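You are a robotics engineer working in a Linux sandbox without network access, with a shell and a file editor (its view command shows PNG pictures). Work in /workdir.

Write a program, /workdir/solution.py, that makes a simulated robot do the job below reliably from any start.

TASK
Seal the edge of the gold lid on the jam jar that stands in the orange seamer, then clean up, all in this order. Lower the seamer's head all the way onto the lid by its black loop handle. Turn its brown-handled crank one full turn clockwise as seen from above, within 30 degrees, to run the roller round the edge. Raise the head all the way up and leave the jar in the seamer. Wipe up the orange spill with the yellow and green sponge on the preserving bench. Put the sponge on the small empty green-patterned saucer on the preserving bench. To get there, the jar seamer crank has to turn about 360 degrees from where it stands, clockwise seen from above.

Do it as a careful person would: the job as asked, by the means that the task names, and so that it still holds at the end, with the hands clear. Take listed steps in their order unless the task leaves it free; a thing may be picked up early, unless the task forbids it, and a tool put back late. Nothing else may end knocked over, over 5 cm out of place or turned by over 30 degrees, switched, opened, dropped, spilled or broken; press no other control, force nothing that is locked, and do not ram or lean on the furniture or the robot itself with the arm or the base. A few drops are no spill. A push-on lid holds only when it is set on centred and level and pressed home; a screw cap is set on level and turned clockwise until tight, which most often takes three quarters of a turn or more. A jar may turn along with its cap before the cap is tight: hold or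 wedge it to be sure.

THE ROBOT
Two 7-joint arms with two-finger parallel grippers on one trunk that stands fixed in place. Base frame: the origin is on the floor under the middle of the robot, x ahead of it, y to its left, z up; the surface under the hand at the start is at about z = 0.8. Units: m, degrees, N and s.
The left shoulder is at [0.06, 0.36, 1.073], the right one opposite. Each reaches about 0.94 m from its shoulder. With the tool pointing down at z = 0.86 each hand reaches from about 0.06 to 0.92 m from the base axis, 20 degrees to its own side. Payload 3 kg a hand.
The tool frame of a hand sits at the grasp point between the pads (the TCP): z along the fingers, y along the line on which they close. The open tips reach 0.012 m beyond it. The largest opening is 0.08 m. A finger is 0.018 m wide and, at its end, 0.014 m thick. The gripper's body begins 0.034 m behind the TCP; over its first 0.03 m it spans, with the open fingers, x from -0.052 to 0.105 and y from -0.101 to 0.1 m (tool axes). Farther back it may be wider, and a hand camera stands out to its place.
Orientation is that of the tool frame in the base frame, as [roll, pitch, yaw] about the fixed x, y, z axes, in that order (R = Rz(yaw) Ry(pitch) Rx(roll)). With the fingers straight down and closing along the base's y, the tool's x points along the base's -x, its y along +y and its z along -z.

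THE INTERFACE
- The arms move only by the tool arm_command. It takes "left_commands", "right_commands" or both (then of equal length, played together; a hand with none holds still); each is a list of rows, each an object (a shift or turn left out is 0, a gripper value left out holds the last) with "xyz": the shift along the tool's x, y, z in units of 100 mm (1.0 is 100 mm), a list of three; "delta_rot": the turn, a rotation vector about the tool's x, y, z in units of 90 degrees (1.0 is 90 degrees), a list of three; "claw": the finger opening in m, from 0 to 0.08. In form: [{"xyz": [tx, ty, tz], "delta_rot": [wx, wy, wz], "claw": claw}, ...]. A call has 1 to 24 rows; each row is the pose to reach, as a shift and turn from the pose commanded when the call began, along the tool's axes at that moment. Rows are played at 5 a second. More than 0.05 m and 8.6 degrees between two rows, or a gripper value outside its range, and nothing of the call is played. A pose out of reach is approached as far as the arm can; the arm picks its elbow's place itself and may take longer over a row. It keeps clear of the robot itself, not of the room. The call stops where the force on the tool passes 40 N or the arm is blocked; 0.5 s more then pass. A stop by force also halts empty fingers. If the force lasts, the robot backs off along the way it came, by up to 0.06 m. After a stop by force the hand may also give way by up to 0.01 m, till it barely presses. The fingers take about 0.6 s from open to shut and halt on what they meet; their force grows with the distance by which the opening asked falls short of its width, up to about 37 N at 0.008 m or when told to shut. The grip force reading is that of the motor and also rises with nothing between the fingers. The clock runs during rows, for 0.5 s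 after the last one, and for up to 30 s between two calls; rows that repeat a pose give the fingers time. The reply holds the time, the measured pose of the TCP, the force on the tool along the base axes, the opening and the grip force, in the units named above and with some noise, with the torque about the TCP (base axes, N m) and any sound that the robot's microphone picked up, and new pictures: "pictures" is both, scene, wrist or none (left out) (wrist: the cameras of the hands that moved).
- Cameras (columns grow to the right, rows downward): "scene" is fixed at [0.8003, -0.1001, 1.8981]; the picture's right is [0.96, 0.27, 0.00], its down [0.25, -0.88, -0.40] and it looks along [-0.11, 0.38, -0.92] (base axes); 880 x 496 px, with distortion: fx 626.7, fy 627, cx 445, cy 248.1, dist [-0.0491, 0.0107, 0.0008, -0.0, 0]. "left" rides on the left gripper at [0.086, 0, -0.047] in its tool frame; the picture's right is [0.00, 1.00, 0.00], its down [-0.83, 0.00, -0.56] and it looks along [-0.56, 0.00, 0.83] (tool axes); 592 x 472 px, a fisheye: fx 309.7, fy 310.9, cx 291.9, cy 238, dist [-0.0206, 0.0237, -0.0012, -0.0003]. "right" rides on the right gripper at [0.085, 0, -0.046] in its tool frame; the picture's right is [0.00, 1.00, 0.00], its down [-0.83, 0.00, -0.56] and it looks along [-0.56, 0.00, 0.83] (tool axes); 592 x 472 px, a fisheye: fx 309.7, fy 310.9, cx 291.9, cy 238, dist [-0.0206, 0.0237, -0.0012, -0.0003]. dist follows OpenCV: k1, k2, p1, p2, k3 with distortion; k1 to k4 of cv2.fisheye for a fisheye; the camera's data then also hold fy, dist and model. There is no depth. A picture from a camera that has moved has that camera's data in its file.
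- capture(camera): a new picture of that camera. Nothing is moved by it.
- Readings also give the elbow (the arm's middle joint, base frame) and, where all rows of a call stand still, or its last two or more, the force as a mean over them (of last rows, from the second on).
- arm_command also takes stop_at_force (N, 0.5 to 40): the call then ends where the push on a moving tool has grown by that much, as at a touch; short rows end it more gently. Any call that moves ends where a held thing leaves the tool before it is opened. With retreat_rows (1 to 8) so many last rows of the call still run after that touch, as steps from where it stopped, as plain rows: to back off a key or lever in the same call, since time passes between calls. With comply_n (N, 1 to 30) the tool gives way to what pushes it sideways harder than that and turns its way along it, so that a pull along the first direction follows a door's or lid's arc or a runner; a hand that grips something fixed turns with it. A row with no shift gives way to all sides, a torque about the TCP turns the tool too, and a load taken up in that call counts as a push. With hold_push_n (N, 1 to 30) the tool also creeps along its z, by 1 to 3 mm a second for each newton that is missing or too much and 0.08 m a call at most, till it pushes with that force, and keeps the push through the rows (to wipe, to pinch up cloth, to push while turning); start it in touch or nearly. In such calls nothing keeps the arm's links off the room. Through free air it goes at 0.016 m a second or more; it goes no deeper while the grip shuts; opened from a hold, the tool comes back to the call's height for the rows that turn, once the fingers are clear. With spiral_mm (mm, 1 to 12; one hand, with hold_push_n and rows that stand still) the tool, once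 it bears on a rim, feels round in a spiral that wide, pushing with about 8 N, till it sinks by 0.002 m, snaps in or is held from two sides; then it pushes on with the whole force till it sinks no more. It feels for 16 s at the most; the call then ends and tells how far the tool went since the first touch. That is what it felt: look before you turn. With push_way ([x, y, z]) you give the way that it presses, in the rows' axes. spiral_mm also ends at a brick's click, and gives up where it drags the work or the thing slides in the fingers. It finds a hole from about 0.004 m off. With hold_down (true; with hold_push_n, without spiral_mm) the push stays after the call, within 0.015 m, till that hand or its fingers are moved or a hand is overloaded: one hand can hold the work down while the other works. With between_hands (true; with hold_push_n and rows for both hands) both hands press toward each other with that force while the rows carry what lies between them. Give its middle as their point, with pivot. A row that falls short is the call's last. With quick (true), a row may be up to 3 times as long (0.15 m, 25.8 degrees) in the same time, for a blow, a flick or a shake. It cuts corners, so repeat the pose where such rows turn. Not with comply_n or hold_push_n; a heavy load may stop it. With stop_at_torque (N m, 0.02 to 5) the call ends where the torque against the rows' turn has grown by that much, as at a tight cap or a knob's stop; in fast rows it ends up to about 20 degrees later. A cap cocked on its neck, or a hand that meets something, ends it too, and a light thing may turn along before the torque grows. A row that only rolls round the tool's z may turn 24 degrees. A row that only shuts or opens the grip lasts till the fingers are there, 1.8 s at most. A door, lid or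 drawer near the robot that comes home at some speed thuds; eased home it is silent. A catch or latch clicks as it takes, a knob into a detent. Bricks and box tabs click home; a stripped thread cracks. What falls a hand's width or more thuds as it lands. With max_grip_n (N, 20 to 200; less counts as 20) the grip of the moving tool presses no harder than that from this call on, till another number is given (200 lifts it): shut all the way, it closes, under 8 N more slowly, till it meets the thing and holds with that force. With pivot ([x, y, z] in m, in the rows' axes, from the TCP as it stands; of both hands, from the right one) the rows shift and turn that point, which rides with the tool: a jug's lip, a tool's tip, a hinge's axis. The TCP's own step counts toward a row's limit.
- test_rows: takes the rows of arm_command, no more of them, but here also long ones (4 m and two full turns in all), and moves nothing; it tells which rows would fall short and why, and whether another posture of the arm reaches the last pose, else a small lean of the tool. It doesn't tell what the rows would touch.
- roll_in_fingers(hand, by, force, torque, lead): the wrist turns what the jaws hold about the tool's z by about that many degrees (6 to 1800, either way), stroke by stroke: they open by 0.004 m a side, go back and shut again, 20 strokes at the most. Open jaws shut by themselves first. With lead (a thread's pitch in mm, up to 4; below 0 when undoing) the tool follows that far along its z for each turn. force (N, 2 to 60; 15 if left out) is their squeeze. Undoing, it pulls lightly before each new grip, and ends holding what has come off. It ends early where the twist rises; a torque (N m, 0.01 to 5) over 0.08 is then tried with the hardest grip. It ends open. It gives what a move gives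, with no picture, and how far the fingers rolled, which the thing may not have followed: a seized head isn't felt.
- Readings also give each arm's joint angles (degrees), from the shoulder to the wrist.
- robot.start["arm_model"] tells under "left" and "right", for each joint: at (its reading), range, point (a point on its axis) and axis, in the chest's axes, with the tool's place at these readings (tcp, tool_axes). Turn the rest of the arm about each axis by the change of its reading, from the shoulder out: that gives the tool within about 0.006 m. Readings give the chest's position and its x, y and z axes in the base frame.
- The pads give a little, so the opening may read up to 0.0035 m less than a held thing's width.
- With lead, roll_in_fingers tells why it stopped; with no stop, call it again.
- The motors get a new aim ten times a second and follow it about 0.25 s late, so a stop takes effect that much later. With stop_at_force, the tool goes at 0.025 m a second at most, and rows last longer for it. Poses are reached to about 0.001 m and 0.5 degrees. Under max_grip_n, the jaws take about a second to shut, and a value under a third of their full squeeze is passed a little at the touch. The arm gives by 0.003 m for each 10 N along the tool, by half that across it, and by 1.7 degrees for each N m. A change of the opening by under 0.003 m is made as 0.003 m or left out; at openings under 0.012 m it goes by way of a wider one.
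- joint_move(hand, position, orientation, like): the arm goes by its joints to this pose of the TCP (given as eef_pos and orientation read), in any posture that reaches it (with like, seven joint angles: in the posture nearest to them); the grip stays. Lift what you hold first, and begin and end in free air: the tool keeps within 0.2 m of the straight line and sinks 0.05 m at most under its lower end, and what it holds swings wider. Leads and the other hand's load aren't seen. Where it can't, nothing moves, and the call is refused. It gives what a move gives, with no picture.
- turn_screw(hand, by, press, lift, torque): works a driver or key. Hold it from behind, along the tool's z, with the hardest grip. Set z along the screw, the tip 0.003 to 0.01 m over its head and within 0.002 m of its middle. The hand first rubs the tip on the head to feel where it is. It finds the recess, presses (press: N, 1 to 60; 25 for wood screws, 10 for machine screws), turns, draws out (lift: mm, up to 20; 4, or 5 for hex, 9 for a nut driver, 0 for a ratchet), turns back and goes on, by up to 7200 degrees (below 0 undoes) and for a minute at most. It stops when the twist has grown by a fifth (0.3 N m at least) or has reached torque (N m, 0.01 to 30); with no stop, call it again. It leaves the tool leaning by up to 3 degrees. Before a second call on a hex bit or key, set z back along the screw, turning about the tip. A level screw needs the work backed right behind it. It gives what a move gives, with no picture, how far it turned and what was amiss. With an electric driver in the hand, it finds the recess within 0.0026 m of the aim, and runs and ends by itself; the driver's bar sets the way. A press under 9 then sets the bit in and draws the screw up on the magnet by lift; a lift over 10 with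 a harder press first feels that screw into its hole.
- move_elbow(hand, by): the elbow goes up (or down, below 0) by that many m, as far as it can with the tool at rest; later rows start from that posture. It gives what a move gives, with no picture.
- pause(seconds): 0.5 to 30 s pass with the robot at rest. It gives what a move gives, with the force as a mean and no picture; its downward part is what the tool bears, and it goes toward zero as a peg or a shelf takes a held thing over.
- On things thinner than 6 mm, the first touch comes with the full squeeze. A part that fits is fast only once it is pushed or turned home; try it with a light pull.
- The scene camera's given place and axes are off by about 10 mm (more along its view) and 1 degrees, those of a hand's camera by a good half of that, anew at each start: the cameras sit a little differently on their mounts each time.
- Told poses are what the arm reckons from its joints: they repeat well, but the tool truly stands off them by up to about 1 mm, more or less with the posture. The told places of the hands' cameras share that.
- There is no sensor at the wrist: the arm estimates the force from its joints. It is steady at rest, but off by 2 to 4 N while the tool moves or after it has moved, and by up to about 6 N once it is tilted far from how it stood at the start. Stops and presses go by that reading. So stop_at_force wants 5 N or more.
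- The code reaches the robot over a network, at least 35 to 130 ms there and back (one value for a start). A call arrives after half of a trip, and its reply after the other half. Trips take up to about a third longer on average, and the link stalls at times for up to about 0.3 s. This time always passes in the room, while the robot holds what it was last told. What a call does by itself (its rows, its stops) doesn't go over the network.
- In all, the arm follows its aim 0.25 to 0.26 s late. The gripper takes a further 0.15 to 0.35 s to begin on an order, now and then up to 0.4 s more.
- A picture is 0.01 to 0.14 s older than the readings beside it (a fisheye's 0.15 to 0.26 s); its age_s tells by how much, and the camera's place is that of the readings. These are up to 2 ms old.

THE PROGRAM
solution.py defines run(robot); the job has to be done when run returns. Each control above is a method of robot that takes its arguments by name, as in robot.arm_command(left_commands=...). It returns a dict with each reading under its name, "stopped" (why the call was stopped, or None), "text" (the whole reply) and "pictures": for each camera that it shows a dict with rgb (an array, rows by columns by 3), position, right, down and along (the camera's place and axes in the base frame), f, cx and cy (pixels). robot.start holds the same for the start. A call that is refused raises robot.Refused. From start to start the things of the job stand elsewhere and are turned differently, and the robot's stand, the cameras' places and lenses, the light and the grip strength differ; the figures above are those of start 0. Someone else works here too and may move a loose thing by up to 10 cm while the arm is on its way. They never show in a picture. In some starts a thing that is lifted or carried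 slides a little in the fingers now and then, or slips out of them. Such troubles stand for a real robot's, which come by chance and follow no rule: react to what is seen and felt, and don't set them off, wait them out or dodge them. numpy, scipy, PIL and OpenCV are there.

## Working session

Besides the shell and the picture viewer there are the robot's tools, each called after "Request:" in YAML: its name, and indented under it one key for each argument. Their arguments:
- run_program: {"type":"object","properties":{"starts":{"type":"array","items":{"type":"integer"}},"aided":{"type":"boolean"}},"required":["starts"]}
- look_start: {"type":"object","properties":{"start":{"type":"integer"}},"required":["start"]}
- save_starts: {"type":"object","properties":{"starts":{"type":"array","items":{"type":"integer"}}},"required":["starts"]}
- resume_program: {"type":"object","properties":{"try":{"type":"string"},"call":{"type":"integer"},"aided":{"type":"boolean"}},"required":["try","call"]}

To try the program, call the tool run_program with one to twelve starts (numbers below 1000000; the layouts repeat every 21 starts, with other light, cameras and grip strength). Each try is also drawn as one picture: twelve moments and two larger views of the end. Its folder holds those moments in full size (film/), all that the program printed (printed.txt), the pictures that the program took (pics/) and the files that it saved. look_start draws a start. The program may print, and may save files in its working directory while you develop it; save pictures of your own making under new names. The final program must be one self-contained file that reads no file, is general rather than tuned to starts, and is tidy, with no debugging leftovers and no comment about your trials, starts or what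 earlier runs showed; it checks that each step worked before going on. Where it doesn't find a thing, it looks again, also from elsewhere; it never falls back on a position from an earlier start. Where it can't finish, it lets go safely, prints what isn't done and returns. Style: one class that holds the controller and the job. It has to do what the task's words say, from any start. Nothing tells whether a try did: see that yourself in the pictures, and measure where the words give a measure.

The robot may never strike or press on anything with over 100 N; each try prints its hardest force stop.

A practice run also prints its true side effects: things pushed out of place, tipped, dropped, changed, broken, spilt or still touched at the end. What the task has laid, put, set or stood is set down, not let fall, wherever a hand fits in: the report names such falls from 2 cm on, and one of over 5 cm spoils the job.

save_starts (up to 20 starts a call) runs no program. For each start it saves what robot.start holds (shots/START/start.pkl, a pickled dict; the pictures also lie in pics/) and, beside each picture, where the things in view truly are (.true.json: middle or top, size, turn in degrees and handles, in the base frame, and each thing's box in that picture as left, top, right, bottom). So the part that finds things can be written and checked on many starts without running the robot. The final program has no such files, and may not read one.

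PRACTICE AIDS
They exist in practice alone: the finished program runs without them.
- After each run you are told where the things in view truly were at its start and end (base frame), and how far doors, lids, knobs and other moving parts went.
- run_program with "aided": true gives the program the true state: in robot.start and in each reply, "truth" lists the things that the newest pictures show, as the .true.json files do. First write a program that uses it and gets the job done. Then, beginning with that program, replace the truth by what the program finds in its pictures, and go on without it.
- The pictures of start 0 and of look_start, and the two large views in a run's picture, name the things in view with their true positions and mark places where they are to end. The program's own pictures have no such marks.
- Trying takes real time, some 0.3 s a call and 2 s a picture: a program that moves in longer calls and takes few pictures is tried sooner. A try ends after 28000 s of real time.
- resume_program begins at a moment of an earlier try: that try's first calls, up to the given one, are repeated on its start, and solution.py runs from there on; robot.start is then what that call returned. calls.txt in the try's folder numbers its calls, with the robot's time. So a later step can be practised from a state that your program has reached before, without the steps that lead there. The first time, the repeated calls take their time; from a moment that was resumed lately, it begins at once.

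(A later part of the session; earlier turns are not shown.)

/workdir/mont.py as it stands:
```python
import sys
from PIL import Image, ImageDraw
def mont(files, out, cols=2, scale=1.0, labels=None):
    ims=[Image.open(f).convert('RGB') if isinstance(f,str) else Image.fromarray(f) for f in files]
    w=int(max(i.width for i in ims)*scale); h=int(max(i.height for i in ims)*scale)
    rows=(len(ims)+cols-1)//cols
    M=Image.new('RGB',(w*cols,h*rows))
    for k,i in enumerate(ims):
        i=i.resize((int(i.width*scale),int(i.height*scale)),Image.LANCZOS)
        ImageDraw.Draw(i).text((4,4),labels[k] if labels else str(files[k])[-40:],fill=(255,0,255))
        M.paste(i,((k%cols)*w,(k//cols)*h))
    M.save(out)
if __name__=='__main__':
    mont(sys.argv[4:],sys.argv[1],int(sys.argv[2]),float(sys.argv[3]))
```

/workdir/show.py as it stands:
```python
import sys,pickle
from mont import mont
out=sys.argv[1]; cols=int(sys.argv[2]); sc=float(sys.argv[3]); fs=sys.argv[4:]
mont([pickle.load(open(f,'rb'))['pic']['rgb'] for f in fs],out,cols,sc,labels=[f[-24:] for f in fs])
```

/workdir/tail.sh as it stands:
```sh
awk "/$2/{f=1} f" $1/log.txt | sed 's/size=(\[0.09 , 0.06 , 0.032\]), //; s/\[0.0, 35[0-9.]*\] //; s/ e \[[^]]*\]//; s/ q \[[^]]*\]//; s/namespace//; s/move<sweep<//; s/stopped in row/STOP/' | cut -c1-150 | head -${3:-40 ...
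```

Request:
run_program:
  starts: [34,39,41,40,25,28,30,36,37,38]
  aided: true

```text
start 34: the program ran to its end; ended at 344 s after 189 calls; force stops 0; side effects: spare sponge tipped; spare sponge was laid on the spill, not wiped over it; picture: runs/018_start34/film.png
truly, at the start (base frame, m): jar seamer head middle [0.89, 0.247, 1.027], slid to 0.04 (shut 0.0, open 0.106); jar seamer crank middle [0.797, 0.233, 1.099], turned to 0.0 degrees (shut 0.0, open 360.0); sponge middle [0.606, 0.288, 0.816]; saucer middle [0.571, 0.024, 0.809], turned -175.0 degrees
truly, at the end (base frame, m): jar seamer head middle [0.89, 0.247, 1.067], slid to 0.0 (shut 0.0, open 0.106); jar seamer crank middle [0.797, 0.23, 1.139], turned to 357.3 degrees (shut 0.0, open 360.0); sponge middle [0.629, 0.199, 0.816]; saucer middle [0.571, 0.024, 0.809], turned -175.0 degrees; fruit dryer dial middle [0.671, -0.4, 1.078], turned to 0.0 degrees (shut 0.0, open 180.0)
truly, parts that move: jar seamer head slides from 0 (shut) to 106 (open) mm: 40 at the start, -0 to 104.2 on the way, 0 at the end; jar seamer crank turns from 0 (shut) to 360 (open) degrees: 0 at the start, -0.7 to 357.3 on the way, 357.3 at the end; fruit dryer dial turns from 0 (shut) to 180 (open) degrees: 0 at the start, 0 to 0 on the way, 0 at the end; tomato press crank turns from 0 (shut) to 360 (open) degrees: -0 at the start, -0 to -0 on the way, -0 at the end
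Stopped: the sponge is nowhere to be seen. Not done: wipe up the spill and put the sponge on the saucer.

start 39: the program ran to its end; ended at 385 s after 196 calls; force stops 0; side effects: none; picture: runs/018_start39/film.png
truly, at the start (base frame, m): jar seamer head middle [0.94, 0.297, 1.027], slid to 0.04 (shut 0.0, open 0.106); jar seamer crank middle [0.847, 0.283, 1.099], turned to 0.0 degrees (shut 0.0, open 360.0); sponge middle [0.742, 0.393, 0.816]; saucer middle [0.576, 0.112, 0.809], turned -90.0 degrees
truly, at the end (base frame, m): jar seamer head middle [0.94, 0.297, 1.067], slid to 0.0 (shut 0.0, open 0.106); jar seamer crank middle [0.847, 0.281, 1.139], turned to 358.2 degrees (shut 0.0, open 360.0); sponge middle [0.575, 0.109, 0.822]; saucer middle [0.576, 0.112, 0.809], turned -90.0 degrees; open apricot jam jar middle [0.63, 0.44, 0.853], turned -90.0 degrees; fruit dryer dial middle [0.721, -0.35, 1.078], turned to 0.0 degrees (shut 0.0, open 180.0); canning lid middle [0.91, 0.29, 0.93], turned 0.0 degrees; open apricot jam jar middle [0.91, 0.29, 0.873], turned 0.0 degrees
truly, parts that move: jar seamer head slides from 0 (shut) to 106 (open) mm: 40 at the start, -0 to 104.2 on the way, 0 at the end; jar seamer crank turns from 0 (shut) to 360 (open) degrees: 0 at the start, 0 to 358.2 on the way, 358.2 at the end; fruit dryer dial turns from 0 (shut) to 180 (open) degrees: 0 at the start, 0 to 0 on the way, 0 at the end; tomato press crank turns from 0 (shut) to 360 (open) degrees: -0 at the start, -0 to -0 on the way, -0 at the end; fruit dryer door turns from 0 (shut) to 115 (open) degrees: 0 at the start, 0 to 0 on the way, 0 at the end
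The lid is sealed, the spill is wiped up and the sponge lies on the saucer.

start 41: the program ran to its end; ended at 392 s after 198 calls; force stops 0; side effects: none; picture: runs/018_start41/film.png
truly, at the start (base frame, m): jar seamer head middle [0.89, 0.247, 1.027], slid to 0.04 (shut 0.0, open 0.106); jar seamer crank middle [0.797, 0.233, 1.099], turned to 0.0 degrees (shut 0.0, open 360.0); sponge middle [0.716, 0.368, 0.816]; saucer middle [0.637, 0.029, 0.809], turned -177.0 degrees; fruit dryer dial middle [0.671, -0.4, 1.078], turned to 0.0 degrees (shut 0.0, open 180.0); fruit dryer door middle [0.674, -0.306, 0.925], turned to 0.0 degrees (shut 0.0, open 115.0)
truly, at the end (base frame, m): jar seamer head middle [0.89, 0.247, 1.067], slid to 0.0 (shut 0.0, open 0.106); jar seamer crank middle [0.797, 0.23, 1.139], turned to 357.9 degrees (shut 0.0, open 360.0); sponge middle [0.638, 0.029, 0.822]; saucer middle [0.637, 0.029, 0.809], turned -177.0 degrees; open apricot jam jar middle [0.58, 0.39, 0.853], turned -90.0 degrees; fruit dryer dial middle [0.671, -0.4, 1.078], turned to 0.0 degrees (shut 0.0, open 180.0); canning lid middle [0.86, 0.24, 0.93], turned 0.0 degrees; open apricot jam jar middle [0.86, 0.24, 0.873], turned 0.0 degrees
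truly, parts that move: jar seamer head slides from 0 (shut) to 106 (open) mm: 40 at the start, -0 to 104.2 on the way, 0 at the end; jar seamer crank turns from 0 (shut) to 360 (open) degrees: 0 at the start, 0 to 357.9 on the way, 357.9 at the end; fruit dryer dial turns from 0 (shut) to 180 (open) degrees: 0 at the start, 0 to 0 on the way, 0 at the end; fruit dryer door turns from 0 (shut) to 115 (open) degrees: 0 at the start, 0 to 0 on the way, 0 at the end; tomato press crank turns from 0 (shut) to 360 (open) degrees: -0 at the start, -0 to -0 on the way, -0 at the end; fruit dryer middle tray slides from 0 (shut) to 190 (open) mm: 0 at the start, 0 to 0 on the way, 0 at the end; fruit dryer top tray slides from 0 (shut) to 190 (open) mm: 0 at the start, 0 to 0 on the way, 0 at the end
The lid is sealed, the spill is wiped up and the sponge lies on the saucer.

start 40: the program ran to its end; ended at 376 s after 204 calls; force stops 0; side effects: none; picture: runs/018_start40/film.png
truly, at the start (base frame, m): jar seamer head middle [0.94, 0.297, 1.027], slid to 0.04 (shut 0.0, open 0.106); jar seamer crank middle [0.847, 0.283, 1.099], turned to 0.0 degrees (shut 0.0, open 360.0); sponge middle [0.594, 0.321, 0.816]; saucer middle [0.65, 0.06, 0.809], turned 0.0 degrees
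truly, at the end (base frame, m): jar seamer head middle [0.94, 0.297, 1.067], slid to 0.0 (shut 0.0, open 0.106); jar seamer crank middle [0.847, 0.282, 1.139], turned to 359.3 degrees (shut 0.0, open 360.0); sponge middle [0.65, 0.06, 0.822]; saucer middle [0.65, 0.06, 0.809], turned 0.0 degrees; open apricot jam jar middle [0.63, 0.44, 0.853], turned -90.0 degrees; fruit dryer dial middle [0.721, -0.35, 1.078], turned to 0.0 degrees (shut 0.0, open 180.0); canning lid middle [0.91, 0.29, 0.93], turned 0.0 degrees; open apricot jam jar middle [0.91, 0.29, 0.873], turned 0.0 degrees
truly, parts that move: jar seamer head slides from 0 (shut) to 106 (open) mm: 40 at the start, -0 to 104.2 on the way, 0 at the end; jar seamer crank turns from 0 (shut) to 360 (open) degrees: 0 at the start, 0 to 359.3 on the way, 359.3 at the end; fruit dryer dial turns from 0 (shut) to 180 (open) degrees: 0 at the start, 0 to 0 on the way, 0 at the end; tomato press crank turns from 0 (shut) to 360 (open) degrees: -0 at the start, -0 to -0 on the way, -0 at the end; fruit dryer door turns from 0 (shut) to 115 (open) degrees: 0 at the start, 0 to 0 on the way, 0 at the end; fruit dryer bottom tray slides from 0 (shut) to 190 (open) mm: 0 at the start, 0 to 0 on the way, 0 at the end; fruit dryer top tray slides from 0 (shut) to 190 (open) mm: 0 at the start, 0 to 0 on the way, 0 at the end
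The lid is sealed, the spill is wiped up and the sponge lies on the saucer.

start 25: the program ran to its end; ended at 662 s after 396 calls; force stops 0; side effects: spare sponge tipped; spare sponge was laid on the spill, not wiped over it; picture: runs/018_start25/film.png
truly, at the start (base frame, m): jar seamer head middle [0.89, 0.247, 1.027], slid to 0.04 (shut 0.0, open 0.106); jar seamer crank middle [0.797, 0.233, 1.099], turned to 0.0 degrees (shut 0.0, open 360.0); sponge middle [0.692, 0.381, 0.816]; saucer middle [0.658, 0.024, 0.809], turned -2.0 degrees
truly, at the end (base frame, m): jar seamer head middle [0.89, 0.247, 1.067], slid to 0.0 (shut 0.0, open 0.106); jar seamer crank middle [0.797, 0.232, 1.139], turned to 359.2 degrees (shut 0.0, open 360.0); sponge middle [0.688, 0.302, 0.847]; saucer middle [0.658, 0.024, 0.809], turned -2.0 degrees; open apricot jam jar middle [0.58, 0.39, 0.853], turned -90.0 degrees; canning lid middle [0.86, 0.24, 0.93], turned 0.0 degrees; open apricot jam jar middle [0.86, 0.24, 0.873], turned 0.0 degrees; tomato press crank middle [0.86, 0.534, 0.963], turned to -0.0 degrees (shut 0.0, open 360.0); fruit dryer dial middle [0.671, -0.4, 1.078], turned to 0.0 degrees (shut 0.0, open 180.0); tomato middle [0.59, 0.627, 0.827], turned 0.0 degrees; canning lid middle [0.8, -0.02, 0.803], turned 0.0 degrees; plate middle [0.59, 0.67, 0.809], turned -90.0 degrees; tomato middle [0.627, 0.692, 0.829], turned 120.0 degrees
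truly, parts that move: jar seamer head slides from 0 (shut) to 106 (open) mm: 40 at the start, -0 to 104.2 on the way, 0 at the end; jar seamer crank turns from 0 (shut) to 360 (open) degrees: 0 at the start, 0 to 359.2 on the way, 359.2 at the end; fruit dryer dial turns from 0 (shut) to 180 (open) degrees: 0 at the start, 0 to 0 on the way, 0 at the end; tomato press crank turns from 0 (shut) to 360 (open) degrees: -0 at the start, -0 to -0 on the way, -0 at the end
Stopped: some spill is left. Not done: wipe up the spill and put the sponge on the saucer.

start 28: the program ran to its end; ended at 349 s after 188 calls; force stops 0; side effects: none; picture: runs/018_start28/film.png
truly, at the start (base frame, m): jar seamer head middle [0.94, 0.297, 1.027], slid to 0.04 (shut 0.0, open 0.106); jar seamer crank middle [0.847, 0.283, 1.099], turned to 0.0 degrees (shut 0.0, open 360.0); sponge middle [0.751, 0.519, 0.816]; saucer middle [0.68, 0.066, 0.809], turned 167.0 degrees
truly, at the end (base frame, m): jar seamer head middle [0.94, 0.297, 1.067], slid to 0.0 (shut 0.0, open 0.106); jar seamer crank middle [0.847, 0.28, 1.139], turned to 358.2 degrees (shut 0.0, open 360.0); sponge middle [0.678, 0.068, 0.822]; saucer middle [0.68, 0.066, 0.809], turned 167.0 degrees; open apricot jam jar middle [0.63, 0.44, 0.853], turned -90.0 degrees; fruit dryer dial middle [0.721, -0.35, 1.078], turned to 0.0 degrees (shut 0.0, open 180.0); canning lid middle [0.91, 0.29, 0.93], turned 0.0 degrees; open apricot jam jar middle [0.91, 0.29, 0.873], turned 0.0 degrees
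truly, parts that move: jar seamer head slides from 0 (shut) to 106 (open) mm: 40 at the start, -0 to 104.2 on the way, 0 at the end; jar seamer crank turns from 0 (shut) to 360 (open) degrees: 0 at the start, -0.3 to 358.2 on the way, 358.2 at the end; fruit dryer dial turns from 0 (shut) to 180 (open) degrees: 0 at the start, 0 to 0 on the way, 0 at the end; tomato press crank turns from 0 (shut) to 360 (open) degrees: -0 at the start, -0 to -0 on the way, -0 at the end; fruit dryer door turns from 0 (shut) to 115 (open) degrees: 0 at the start, 0 to 0 on the way, 0 at the end; fruit dryer top tray slides from 0 (shut) to 190 (open) mm: 0 at the start, 0 to 0 on the way, 0 at the end
The lid is sealed, the spill is wiped up and the sponge lies on the saucer.

start 30: the program ran to its end; ended at 366 s after 194 calls; force stops 0; side effects: none; picture: runs/018_start30/film.png
truly, at the start (base frame, m): jar seamer head middle [0.89, 0.297, 1.027], slid to 0.04 (shut 0.0, open 0.106); jar seamer crank middle [0.797, 0.283, 1.099], turned to 0.0 degrees (shut 0.0, open 360.0); sponge middle [0.698, 0.379, 0.816]; saucer middle [0.547, 0.074, 0.809], turned -171.0 degrees
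truly, at the end (base frame, m): jar seamer head middle [0.89, 0.297, 1.067], slid to 0.0 (shut 0.0, open 0.106); jar seamer crank middle [0.797, 0.28, 1.139], turned to 357.8 degrees (shut 0.0, open 360.0); sponge middle [0.548, 0.071, 0.822]; saucer middle [0.547, 0.074, 0.809], turned -171.0 degrees; open apricot jam jar middle [0.58, 0.44, 0.853], turned -90.0 degrees; fruit dryer dial middle [0.671, -0.35, 1.078], turned to 0.0 degrees (shut 0.0, open 180.0); canning lid middle [0.86, 0.29, 0.93], turned 0.0 degrees; open apricot jam jar middle [0.86, 0.29, 0.873], turned 0.0 degrees
truly, parts that move: jar seamer head slides from 0 (shut) to 106 (open) mm: 40 at the start, -0 to 104.2 on the way, 0 at the end; jar seamer crank turns from 0 (shut) to 360 (open) degrees: 0 at the start, 0 to 357.8 on the way, 357.8 at the end; fruit dryer dial turns from 0 (shut) to 180 (open) degrees: 0 at the start, 0 to 0 on the way, 0 at the end; tomato press crank turns from 0 (shut) to 360 (open) degrees: -0 at the start, -0 to -0 on the way, -0 at the end; fruit dryer door turns from 0 (shut) to 115 (open) degrees: 0 at the start, 0 to 0 on the way, 0 at the end; fruit dryer top tray slides from 0 (shut) to 190 (open) mm: 0 at the start, 0 to 0 on the way, 0 at the end
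The lid is sealed, the spill is wiped up and the sponge lies on the saucer.

start 36: the program ran to its end; ended at 345 s after 185 calls; force stops 0; side effects: none; picture: runs/018_start36/film.png
truly, at the start (base frame, m): jar seamer head middle [0.89, 0.247, 1.027], slid to 0.04 (shut 0.0, open 0.106); jar seamer crank middle [0.797, 0.233, 1.099], turned to 0.0 degrees (shut 0.0, open 360.0); sponge middle [0.675, 0.302, 0.816]; saucer middle [0.6, 0.01, 0.809], turned 0.0 degrees; fruit dryer dial middle [0.671, -0.4, 1.078], turned to 0.0 degrees (shut 0.0, open 180.0)
truly, at the end (base frame, m): jar seamer head middle [0.89, 0.247, 1.067], slid to 0.0 (shut 0.0, open 0.106); jar seamer crank middle [0.797, 0.233, 1.139], turned to 360.0 degrees (shut 0.0, open 360.0); sponge middle [0.603, 0.009, 0.822]; saucer middle [0.6, 0.01, 0.809], turned 0.0 degrees; open apricot jam jar middle [0.58, 0.39, 0.853], turned -90.0 degrees; fruit dryer dial middle [0.671, -0.4, 1.078], turned to 0.0 degrees (shut 0.0, open 180.0); canning lid middle [0.86, 0.24, 0.93], turned 0.0 degrees; open apricot jam jar middle [0.86, 0.24, 0.873], turned 0.0 degrees
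truly, parts that move: jar seamer head slides from 0 (shut) to 106 (open) mm: 40 at the start, -0 to 104.2 on the way, 0 at the end; jar seamer crank turns from 0 (shut) to 360 (open) degrees: 0 at the start, 0 to 360 on the way, 360 at the end; fruit dryer dial turns from 0 (shut) to 180 (open) degrees: 0 at the start, 0 to 0 on the way, 0 at the end; tomato press crank turns from 0 (shut) to 360 (open) degrees: -0 at the start, -0 to -0 on the way, -0 at the end; fruit dryer door turns from 0 (shut) to 115 (open) degrees: 0 at the start, 0 to 0 on the way, 0 at the end; fruit dryer top tray slides from 0 (shut) to 190 (open) mm: 0 at the start, 0 to 0 on the way, 0 at the end
The lid is sealed, the spill is wiped up and the sponge lies on the saucer.

start 37: the program ran to its end; ended at 343 s after 186 calls; force stops 0; side effects: none; picture: runs/018_start37/film.png
truly, at the start (base frame, m): jar seamer head middle [0.94, 0.297, 1.027], slid to 0.04 (shut 0.0, open 0.106); jar seamer crank middle [0.847, 0.283, 1.099], turned to 0.0 degrees (shut 0.0, open 360.0); sponge middle [0.569, 0.223, 0.816]; saucer middle [0.615, 0.075, 0.809], turned -9.0 degrees
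truly, at the end (base frame, m): jar seamer head middle [0.94, 0.297, 1.067], slid to 0.0 (shut 0.0, open 0.106); jar seamer crank middle [0.847, 0.281, 1.139], turned to 358.3 degrees (shut 0.0, open 360.0); sponge middle [0.615, 0.078, 0.822]; saucer middle [0.615, 0.075, 0.809], turned -9.0 degrees; open apricot jam jar middle [0.63, 0.44, 0.853], turned -90.0 degrees; fruit dryer dial middle [0.721, -0.35, 1.078], turned to 0.0 degrees (shut 0.0, open 180.0); canning lid middle [0.91, 0.29, 0.93], turned 0.0 degrees; open apricot jam jar middle [0.91, 0.29, 0.873], turned 0.0 degrees
truly, parts that move: jar seamer head slides from 0 (shut) to 106 (open) mm: 40 at the start, -0 to 104.2 on the way, 0 at the end; jar seamer crank turns from 0 (shut) to 360 (open) degrees: 0 at the start, -0.1 to 358.3 on the way, 358.3 at the end; fruit dryer dial turns from 0 (shut) to 180 (open) degrees: 0 at the start, 0 to 0 on the way, 0 at the end; tomato press crank turns from 0 (shut) to 360 (open) degrees: -0 at the start, -0 to -0 on the way, -0 at the end; fruit dryer door turns from 0 (shut) to 115 (open) degrees: 0 at the start, 0 to 0 on the way, 0 at the end; fruit dryer top tray slides from 0 (shut) to 190 (open) mm: 0 at the start, 0 to 0 on the way, 0 at the end
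The lid is sealed, the spill is wiped up and the sponge lies on the saucer.

start 38: the program ran to its end; ended at 320 s after 185 calls; force stops 1, the hardest at 40 N; side effects: none; picture: runs/018_start38/film.png
truly, at the start (base frame, m): jar seamer head middle [0.94, 0.297, 1.027], slid to 0.04 (shut 0.0, open 0.106); jar seamer crank middle [0.847, 0.283, 1.099], turned to 0.0 degrees (shut 0.0, open 360.0); sponge middle [0.555, 0.345, 0.816]; saucer middle [0.65, 0.06, 0.809], turned 0.0 degrees; fruit dryer dial middle [0.721, -0.35, 1.078], turned to 0.0 degrees (shut 0.0, open 180.0)
truly, at the end (base frame, m): jar seamer head middle [0.94, 0.297, 1.067], slid to 0.0 (shut 0.0, open 0.106); jar seamer crank middle [0.847, 0.281, 1.139], turned to 359.0 degrees (shut 0.0, open 360.0); sponge middle [0.649, 0.063, 0.822]; saucer middle [0.65, 0.06, 0.809], turned 0.0 degrees; open apricot jam jar middle [0.63, 0.44, 0.853], turned -90.0 degrees; fruit dryer dial middle [0.721, -0.35, 1.078], turned to 0.0 degrees (shut 0.0, open 180.0); canning lid middle [0.91, 0.29, 0.93], turned 0.0 degrees; open apricot jam jar middle [0.91, 0.29, 0.873], turned 0.0 degrees
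truly, parts that move: jar seamer head slides from 0 (shut) to 106 (open) mm: 40 at the start, -0 to 104.2 on the way, 0 at the end; jar seamer crank turns from 0 (shut) to 360 (open) degrees: 0 at the start, 0 to 359 on the way, 359 at the end; fruit dryer dial turns from 0 (shut) to 180 (open) degrees: 0 at the start, 0 to 0 on the way, 0 at the end; tomato press crank turns from 0 (shut) to 360 (open) degrees: -0 at the start, -0 to -0 on the way, -0 at the end; fruit dryer door turns from 0 (shut) to 115 (open) degrees: 0 at the start, 0 to 0 on the way, 0 at the end; fruit dryer top tray slides from 0 (shut) to 190 (open) mm: 0 at the start, 0 to 0 on the way, 0 at the end
The lid is sealed, the spill is wiped up and the sponge lies on the saucer.
```

```bash
cd /workdir; python scan.py runs/018_* | cut -c1-420; sh tail.sh runs/018_start34 'best_drag' 42 | cut -c1-135
```

```text
018_start25 elbow 1.2 F 26 w 9 find_s5 lower_2 turn_c2 raise_2 survey24 pick_s48 ['w16:spo[0.692, 0.381]>[0.688, 0.302]', 'touch@237feel<drag_sponge<pick_sponge[0.6774, 0.3032, 0.8872]']
018_start28 elbow 1.1 F 34 w 0.0256 find_s5 lower_2 turn_c2 raise_2 survey6 pick_s2 wipe1 put_on1 ['w19:spo[0.679, 0.068]>[0.678, 0.068]']
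018_start30 elbow 1.2 F 25 w 0.0252 find_s5 lower_2 turn_c2 raise_2 survey6 pick_s3 wipe1 put_on1 ['w16:spo[0.698, 0.379]>[0.679, 0.305]', 'w20:spo[0.547, 0.071]>[0.548, 0.071]']
018_start34 elbow 1.2 F 26 w 9 find_s5 lower_2 turn_c2 raise_2 survey8 pick_s5 ['w16:spo[0.606, 0.288]>[0.614, 0.246]', 'w19:spo[0.614, 0.246]>[0.629, 0.199]']
018_start36 elbow 1.19 F 28 w 0.0244 find_s5 lower_2 turn_c2 raise_2 survey6 pick_s2 wipe1 put_on1 ['w19:spo[0.601, 0.01]>[0.603, 0.009]']
018_start37 elbow 1.11 F 25 w 0.0223 find_s5 lower_2 turn_c2 raise_2 survey6 pick_s2 wipe1 put_on1 ['w19:spo[0.615, 0.077]>[0.615, 0.078]']
018_start38 elbow 1.1 F 27 w 0.0219 find_s5 lower_2 turn_c2 raise_2 survey6 pick_s2 wipe1 put_on1 ["STOP 123 grip<slide_head<raise_head t 216.9 pstopped in row 1 (left hand): the force on the tool passed its limit at 40 N (the readings are from after the ']", "NOTE 124['stops so far: 1, the hardest at 40 N']", "NOTE 125['stops so far: 1, the hardest at 40 N']", "NOTE 126['stops so far: 1, the hardest at 40 N']", "NOT
018_start39 elbow 1.12 F 27 w 0.024 find_s5 lower_2 turn_c2 raise_2 survey6 pick_s3 wipe1 put_on1 ['w16:spo[0.742, 0.393]>[0.714, 0.343]', 'w20:spo[0.575, 0.109]>[0.575, 0.109]']
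018_start40 elbow 1.11 F 27 w 0.024 find_s5 lower_2 turn_c2 raise_2 survey6 pick_s6 wipe1 put_on1 ['w16:spo[0.594, 0.321]>[0.6, 0.326]', 'w18:spo[0.6, 0.326]>[0.637, 0.263]', 'w23:spo[0.651, 0.061]>[0.65, 0.06]']
018_start41 elbow 1.2 F 23 w 0.024 find_s5 lower_2 turn_c2 raise_2 survey6 pick_s3 wipe1 put_on1 ['w16:spo[0.716, 0.368]>[0.658, 0.268]', 'w20:spo[0.638, 0.029]>[0.638, 0.029]']
   = best_drag (([ 0.6344, 0.2846, 270. ]), ([ 0.0207, -0.0773]))
   = route [([ 0.6344, 0.2846, 270. ])]
147 glide<drag_sponge<pick_sponge t 267.6 p [0.5391, 0.2789, 0.9602] F [0.2, 0.4, 1.0] w 0.0798 
148 glide<drag_sponge<pick_sponge t 271.3 p [0.6336, 0.2845, 0.9599] F [0.1, 0.9, 0.2] w 0.0 
150 PIC w15 look<sponge_stayed<drag_sponge<pick_sponge [('spo', [0.606, 0.288, 0.816]), ('sau', [0.571, 0.024, 0.809])]
   = find_sponge (pose=([0.6051, 0.2874, 8.3534]), base=(0.0), fit=(0.9532586770536273))
151 feel<drag_sponge<pick_sponge t 277.4 p [0.6344, 0.2843, 0.8523] F [-1.1, -0.3, 0.5] w 0.0 
152 feel<drag_sponge<pick_sponge t 278.6 p [0.6352, 0.2839, 0.8385] F [1.2, 0.1, 7.2] w 0.0 
153 feel<drag_sponge<pick_sponge t 282.4 p [0.6545, 0.2077, 0.8347] F [-0.4, 0.9, 0.4] w 0.0 
154 drag_sponge<pick_sponge t 284.1 p [0.6549, 0.2079, 0.96] F [-0.4, 0.9, 0.7] w 0.0 
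   = route [([ 0.6258, 0.2101, 188.3534])]
155 glide<grasp_sponge<pick_sponge t 287.9 p [0.6253, 0.2096, 0.9595] F [0.3, 1.5, 0.1] w 0.08 
157 PIC w16 look<sponge_stayed<grasp_sponge<pick_sponge [('spo', [0.614, 0.246, 0.833]), ('sau', [0.571, 0.024, 0.809])]
   = find_sponge (pose=([0.612 , 0.2527, 9.7136]), size=([0.09 , 0.032, 0.06 ]), base=(0.0), fit=(0.7972149695387293))
   = best_drag (([ 0.612 , 0.2527, 150. ]), ([ 0.02 , -0.0346]))
   = route [([ 0.612 , 0.2527, 150. ])]
158 glide<drag_sponge<pick_sponge t 291.4 p [0.6116, 0.2523, 0.9603] F [-0.3, 0.3, 1.9] w 0.0 
160 PIC w17 look<sponge_stayed<drag_sponge<pick_sponge [('spo', [0.614, 0.246, 0.833]), ('sau', [0.571, 0.024, 0.809])]
   = find_sponge (pose=([0.615 , 0.2447, 9.5086]), size=([0.09 , 0.032, 0.06 ]), base=(0.0), fit=(0.9547252037769349))
   = best_drag (([ 0.615 , 0.2447, 150. ]), ([ 0.02 , -0.0346]))
   = route [([ 0.615 , 0.2447, 150. ])]
161 glide<drag_sponge<pick_sponge t 293.8 p [0.6145, 0.2447, 0.9597] F [-0.7, 0.9, 0.8] w 0.0 
163 PIC w18 look<sponge_stayed<drag_sponge<pick_sponge [('spo', [0.614, 0.246, 0.833]), ('sau', [0.571, 0.024, 0.809])]
   = find_sponge (pose=([0.615 , 0.2448, 9.495 ]), size=([0.09 , 0.032, 0.06 ]), base=(0.0), fit=(0.9579431708104618))
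164 feel<drag_sponge<pick_sponge t 298.7 p [0.6147, 0.2446, 0.8798] F [-0.7, 0.0, 0.0] w 0.0 
165 feel<drag_sponge<pick_sponge t 300.0 p [0.6155, 0.2438, 0.866] F [-0.7, -0.7, 6.7] w 0.0 
166 feel<drag_sponge<pick_sponge t 302.1 p [0.635, 0.2088, 0.8642] F [-1.6, -0.5, 3.8] w 0.0 
167 drag_sponge<pick_sponge t 303.7 p [0.6345, 0.2103, 0.96] F [-0.6, 0.8, -0.2] w 0.0 
   = route [([ 0.635 , 0.2102, 189.495 ])]
168 glide<grasp_sponge<pick_sponge t 306.0 p [0.6351, 0.2106, 0.96] F [0.8, 2.0, 1.1] w 0.0798 
170 PIC w19 look<sponge_stayed<grasp_sponge<pick_sponge [('spo', [0.629, 0.199, 0.816]), ('sau', [0.571, 0.024, 0.809])]
   = find_sponge None
   = route [([ 0.5893, 0.209 , 135.0697])]
171 glide<survey t 309.9 p [0.5889, 0.2093, 0.9599] F [0.8, 1.4, 0.3] w 0.0798 
172 survey t 312.5 p [0.5888, 0.3591, 1.1205] F [-0.3, 0.8, -0.3] w 0.0798 
174 PIC w20 look<survey [('spo', [0.629, 0.199, 0.816]), ('sau', [0.571, 0.024, 0.809])]
   = find_saucer ([0.5704, 0.0254])
175 survey t 317.1 p [0.5994, 0.1988, 1.07] F [-0.3, 1.7, 1.6] w 0.0798 
177 PIC w21 look<survey [('spo', [0.629, 0.199, 0.816]), ('sau', [0.571, 0.024, 0.809])]
   = find_saucer ([0.5706, 0.0247])
178 survey t 321.8 p [0.5389, 0.279, 1.1602] F [-0.2, 0.1, 1.0] w 0.0798 
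180 PIC w22 look<survey [('spo', [0.629, 0.199, 0.816]), ('sau', [0.571, 0.024, 0.809])]
```

```bash
cd /workdir && sh tail.sh runs/018_start25 'best_drag' 34 | cut -c1-135; python show.py v/a.png 4 0.54 runs/018_start34/w1[5-9].pkl runs/018_start34/w20.pkl runs/018_start25/w1[5-9].pkl runs/018_start25/w20.pkl
```

```text
   = best_drag (([0.6955, 0.3678, 0. ]), ([-0.0259, -0.0966]))
   = route [([0.6955, 0.3678, 0. ])]
147 glide<drag_sponge<pick_sponge t 260.2 p [0.54, 0.2803, 0.9594] F [-3.3, -1.0, 2.5] w 0.08 
148 glide<drag_sponge<pick_sponge t 264.5 p [0.618, 0.3243, 0.96] F [-3.7, -2.0, -0.4] w 0.0 
149 glide<drag_sponge<pick_sponge t 268.9 p [0.6951, 0.368, 0.9599] F [-3.9, -2.9, 0.0] w 0.0 
151 PIC w15 look<sponge_stayed<drag_sponge<pick_sponge [('spo', [0.692, 0.381, 0.816]), ('sau', [0.658, 0.024, 0.809])]
   = find_sponge (pose=([ 0.6923, 0.3799, 100.8435]), base=(0.0), fit=(0.908809335158107))
152 feel<drag_sponge<pick_sponge t 275.0 p [0.6957, 0.3676, 0.8517] F [-5.3, -0.6, 0.7] w 0.0 
153 feel<drag_sponge<pick_sponge t 276.2 p [0.6965, 0.3676, 0.8387] F [-5.4, -2.9, 8.2] w 0.0 
154 feel<drag_sponge<pick_sponge t 280.7 p [0.6701, 0.2714, 0.8376] F [-3.1, -0.9, 4.8] w 0.0 
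155 drag_sponge<pick_sponge t 282.5 p [0.6693, 0.2714, 0.9599] F [-2.9, -1.3, -0.9] w 0.0 
   = route [([ 0.6665, 0.2833, 270.8435])]
156 glide<grasp_sponge<pick_sponge t 286.7 p [0.6685, 0.2751, 0.9601] F [-2.7, -2.6, 0.2] w 0.08 
157 glide<grasp_sponge<pick_sponge t 290.8 p [0.667, 0.2793, 0.96] F [-4.1, -2.0, -0.7] w 0.08 
158 glide<grasp_sponge<pick_sponge t 295.0 p [0.6664, 0.2829, 0.9601] F [-2.8, -0.8, 0.3] w 0.08 
160 PIC w16 look<sponge_stayed<grasp_sponge<pick_sponge [('spo', [0.688, 0.302, 0.847]), ('sau', [0.658, 0.024, 0.809])]
   = find_sponge (pose=([ 0.6883, 0.3203, 161.3918]), base=(0.0), fit=(0.6709888759980891))
   = route [([ 0.6883, 0.3203, -18.6082])]
161 glide<grasp_sponge<pick_sponge t 300.6 p [0.6732, 0.2959, 0.9597] F [-3.7, -2.2, 1.1] w 0.08 
162 glide<grasp_sponge<pick_sponge t 305.0 p [0.6811, 0.3082, 0.9599] F [-4.4, -2.5, 0.4] w 0.08 
163 glide<grasp_sponge<pick_sponge t 309.4 p [0.6881, 0.32, 0.9594] F [-3.1, -1.7, 0.8] w 0.08 
165 PIC w17 look<sponge_stayed<grasp_sponge<pick_sponge [('spo', [0.688, 0.302, 0.847]), ('sau', [0.658, 0.024, 0.809])]
   = find_sponge (pose=([ 0.6424, 0.3141, 163.943 ]), base=(0.0), fit=(0.7053721568280379))
   = best_drag (([ 0.6693, 0.3064, -15. ]), ([ 0.01 , -0.0173]))
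   = route [([ 0.6693, 0.3064, -15. ])]
166 glide<drag_sponge<pick_sponge t 312.2 p [0.669, 0.3067, 0.9598] F [-2.9, -2.3, 0.8] w 0.0 
168 PIC w18 look<sponge_stayed<drag_sponge<pick_sponge [('spo', [0.688, 0.302, 0.847]), ('sau', [0.658, 0.024, 0.809])]
   = find_sponge (pose=([ 0.6507, 0.3184, 164.2049]), base=(0.0), fit=(0.7559370988446726))
   = best_drag (([0.6777, 0.3108, 0. ]), ([ 0.0052, -0.0193]))
   = route [([0.6777, 0.3108, 0. ])]
169 glide<drag_sponge<pick_sponge t 314.9 p [0.678, 0.3106, 0.9598] F [-4.3, -0.4, 0.3] w 0.0 
171 PIC w19 look<sponge_stayed<drag_sponge<pick_sponge [('spo', [0.688, 0.302, 0.847]), ('sau', [0.658, 0.024, 0.809])]
   = find_sponge (pose=([ 0.644 , 0.3026, 163.9468]), base=(0.0), fit=(0.8071771544099064))
   = route [([ 0.6536, 0.2998, -16.0532])]
```

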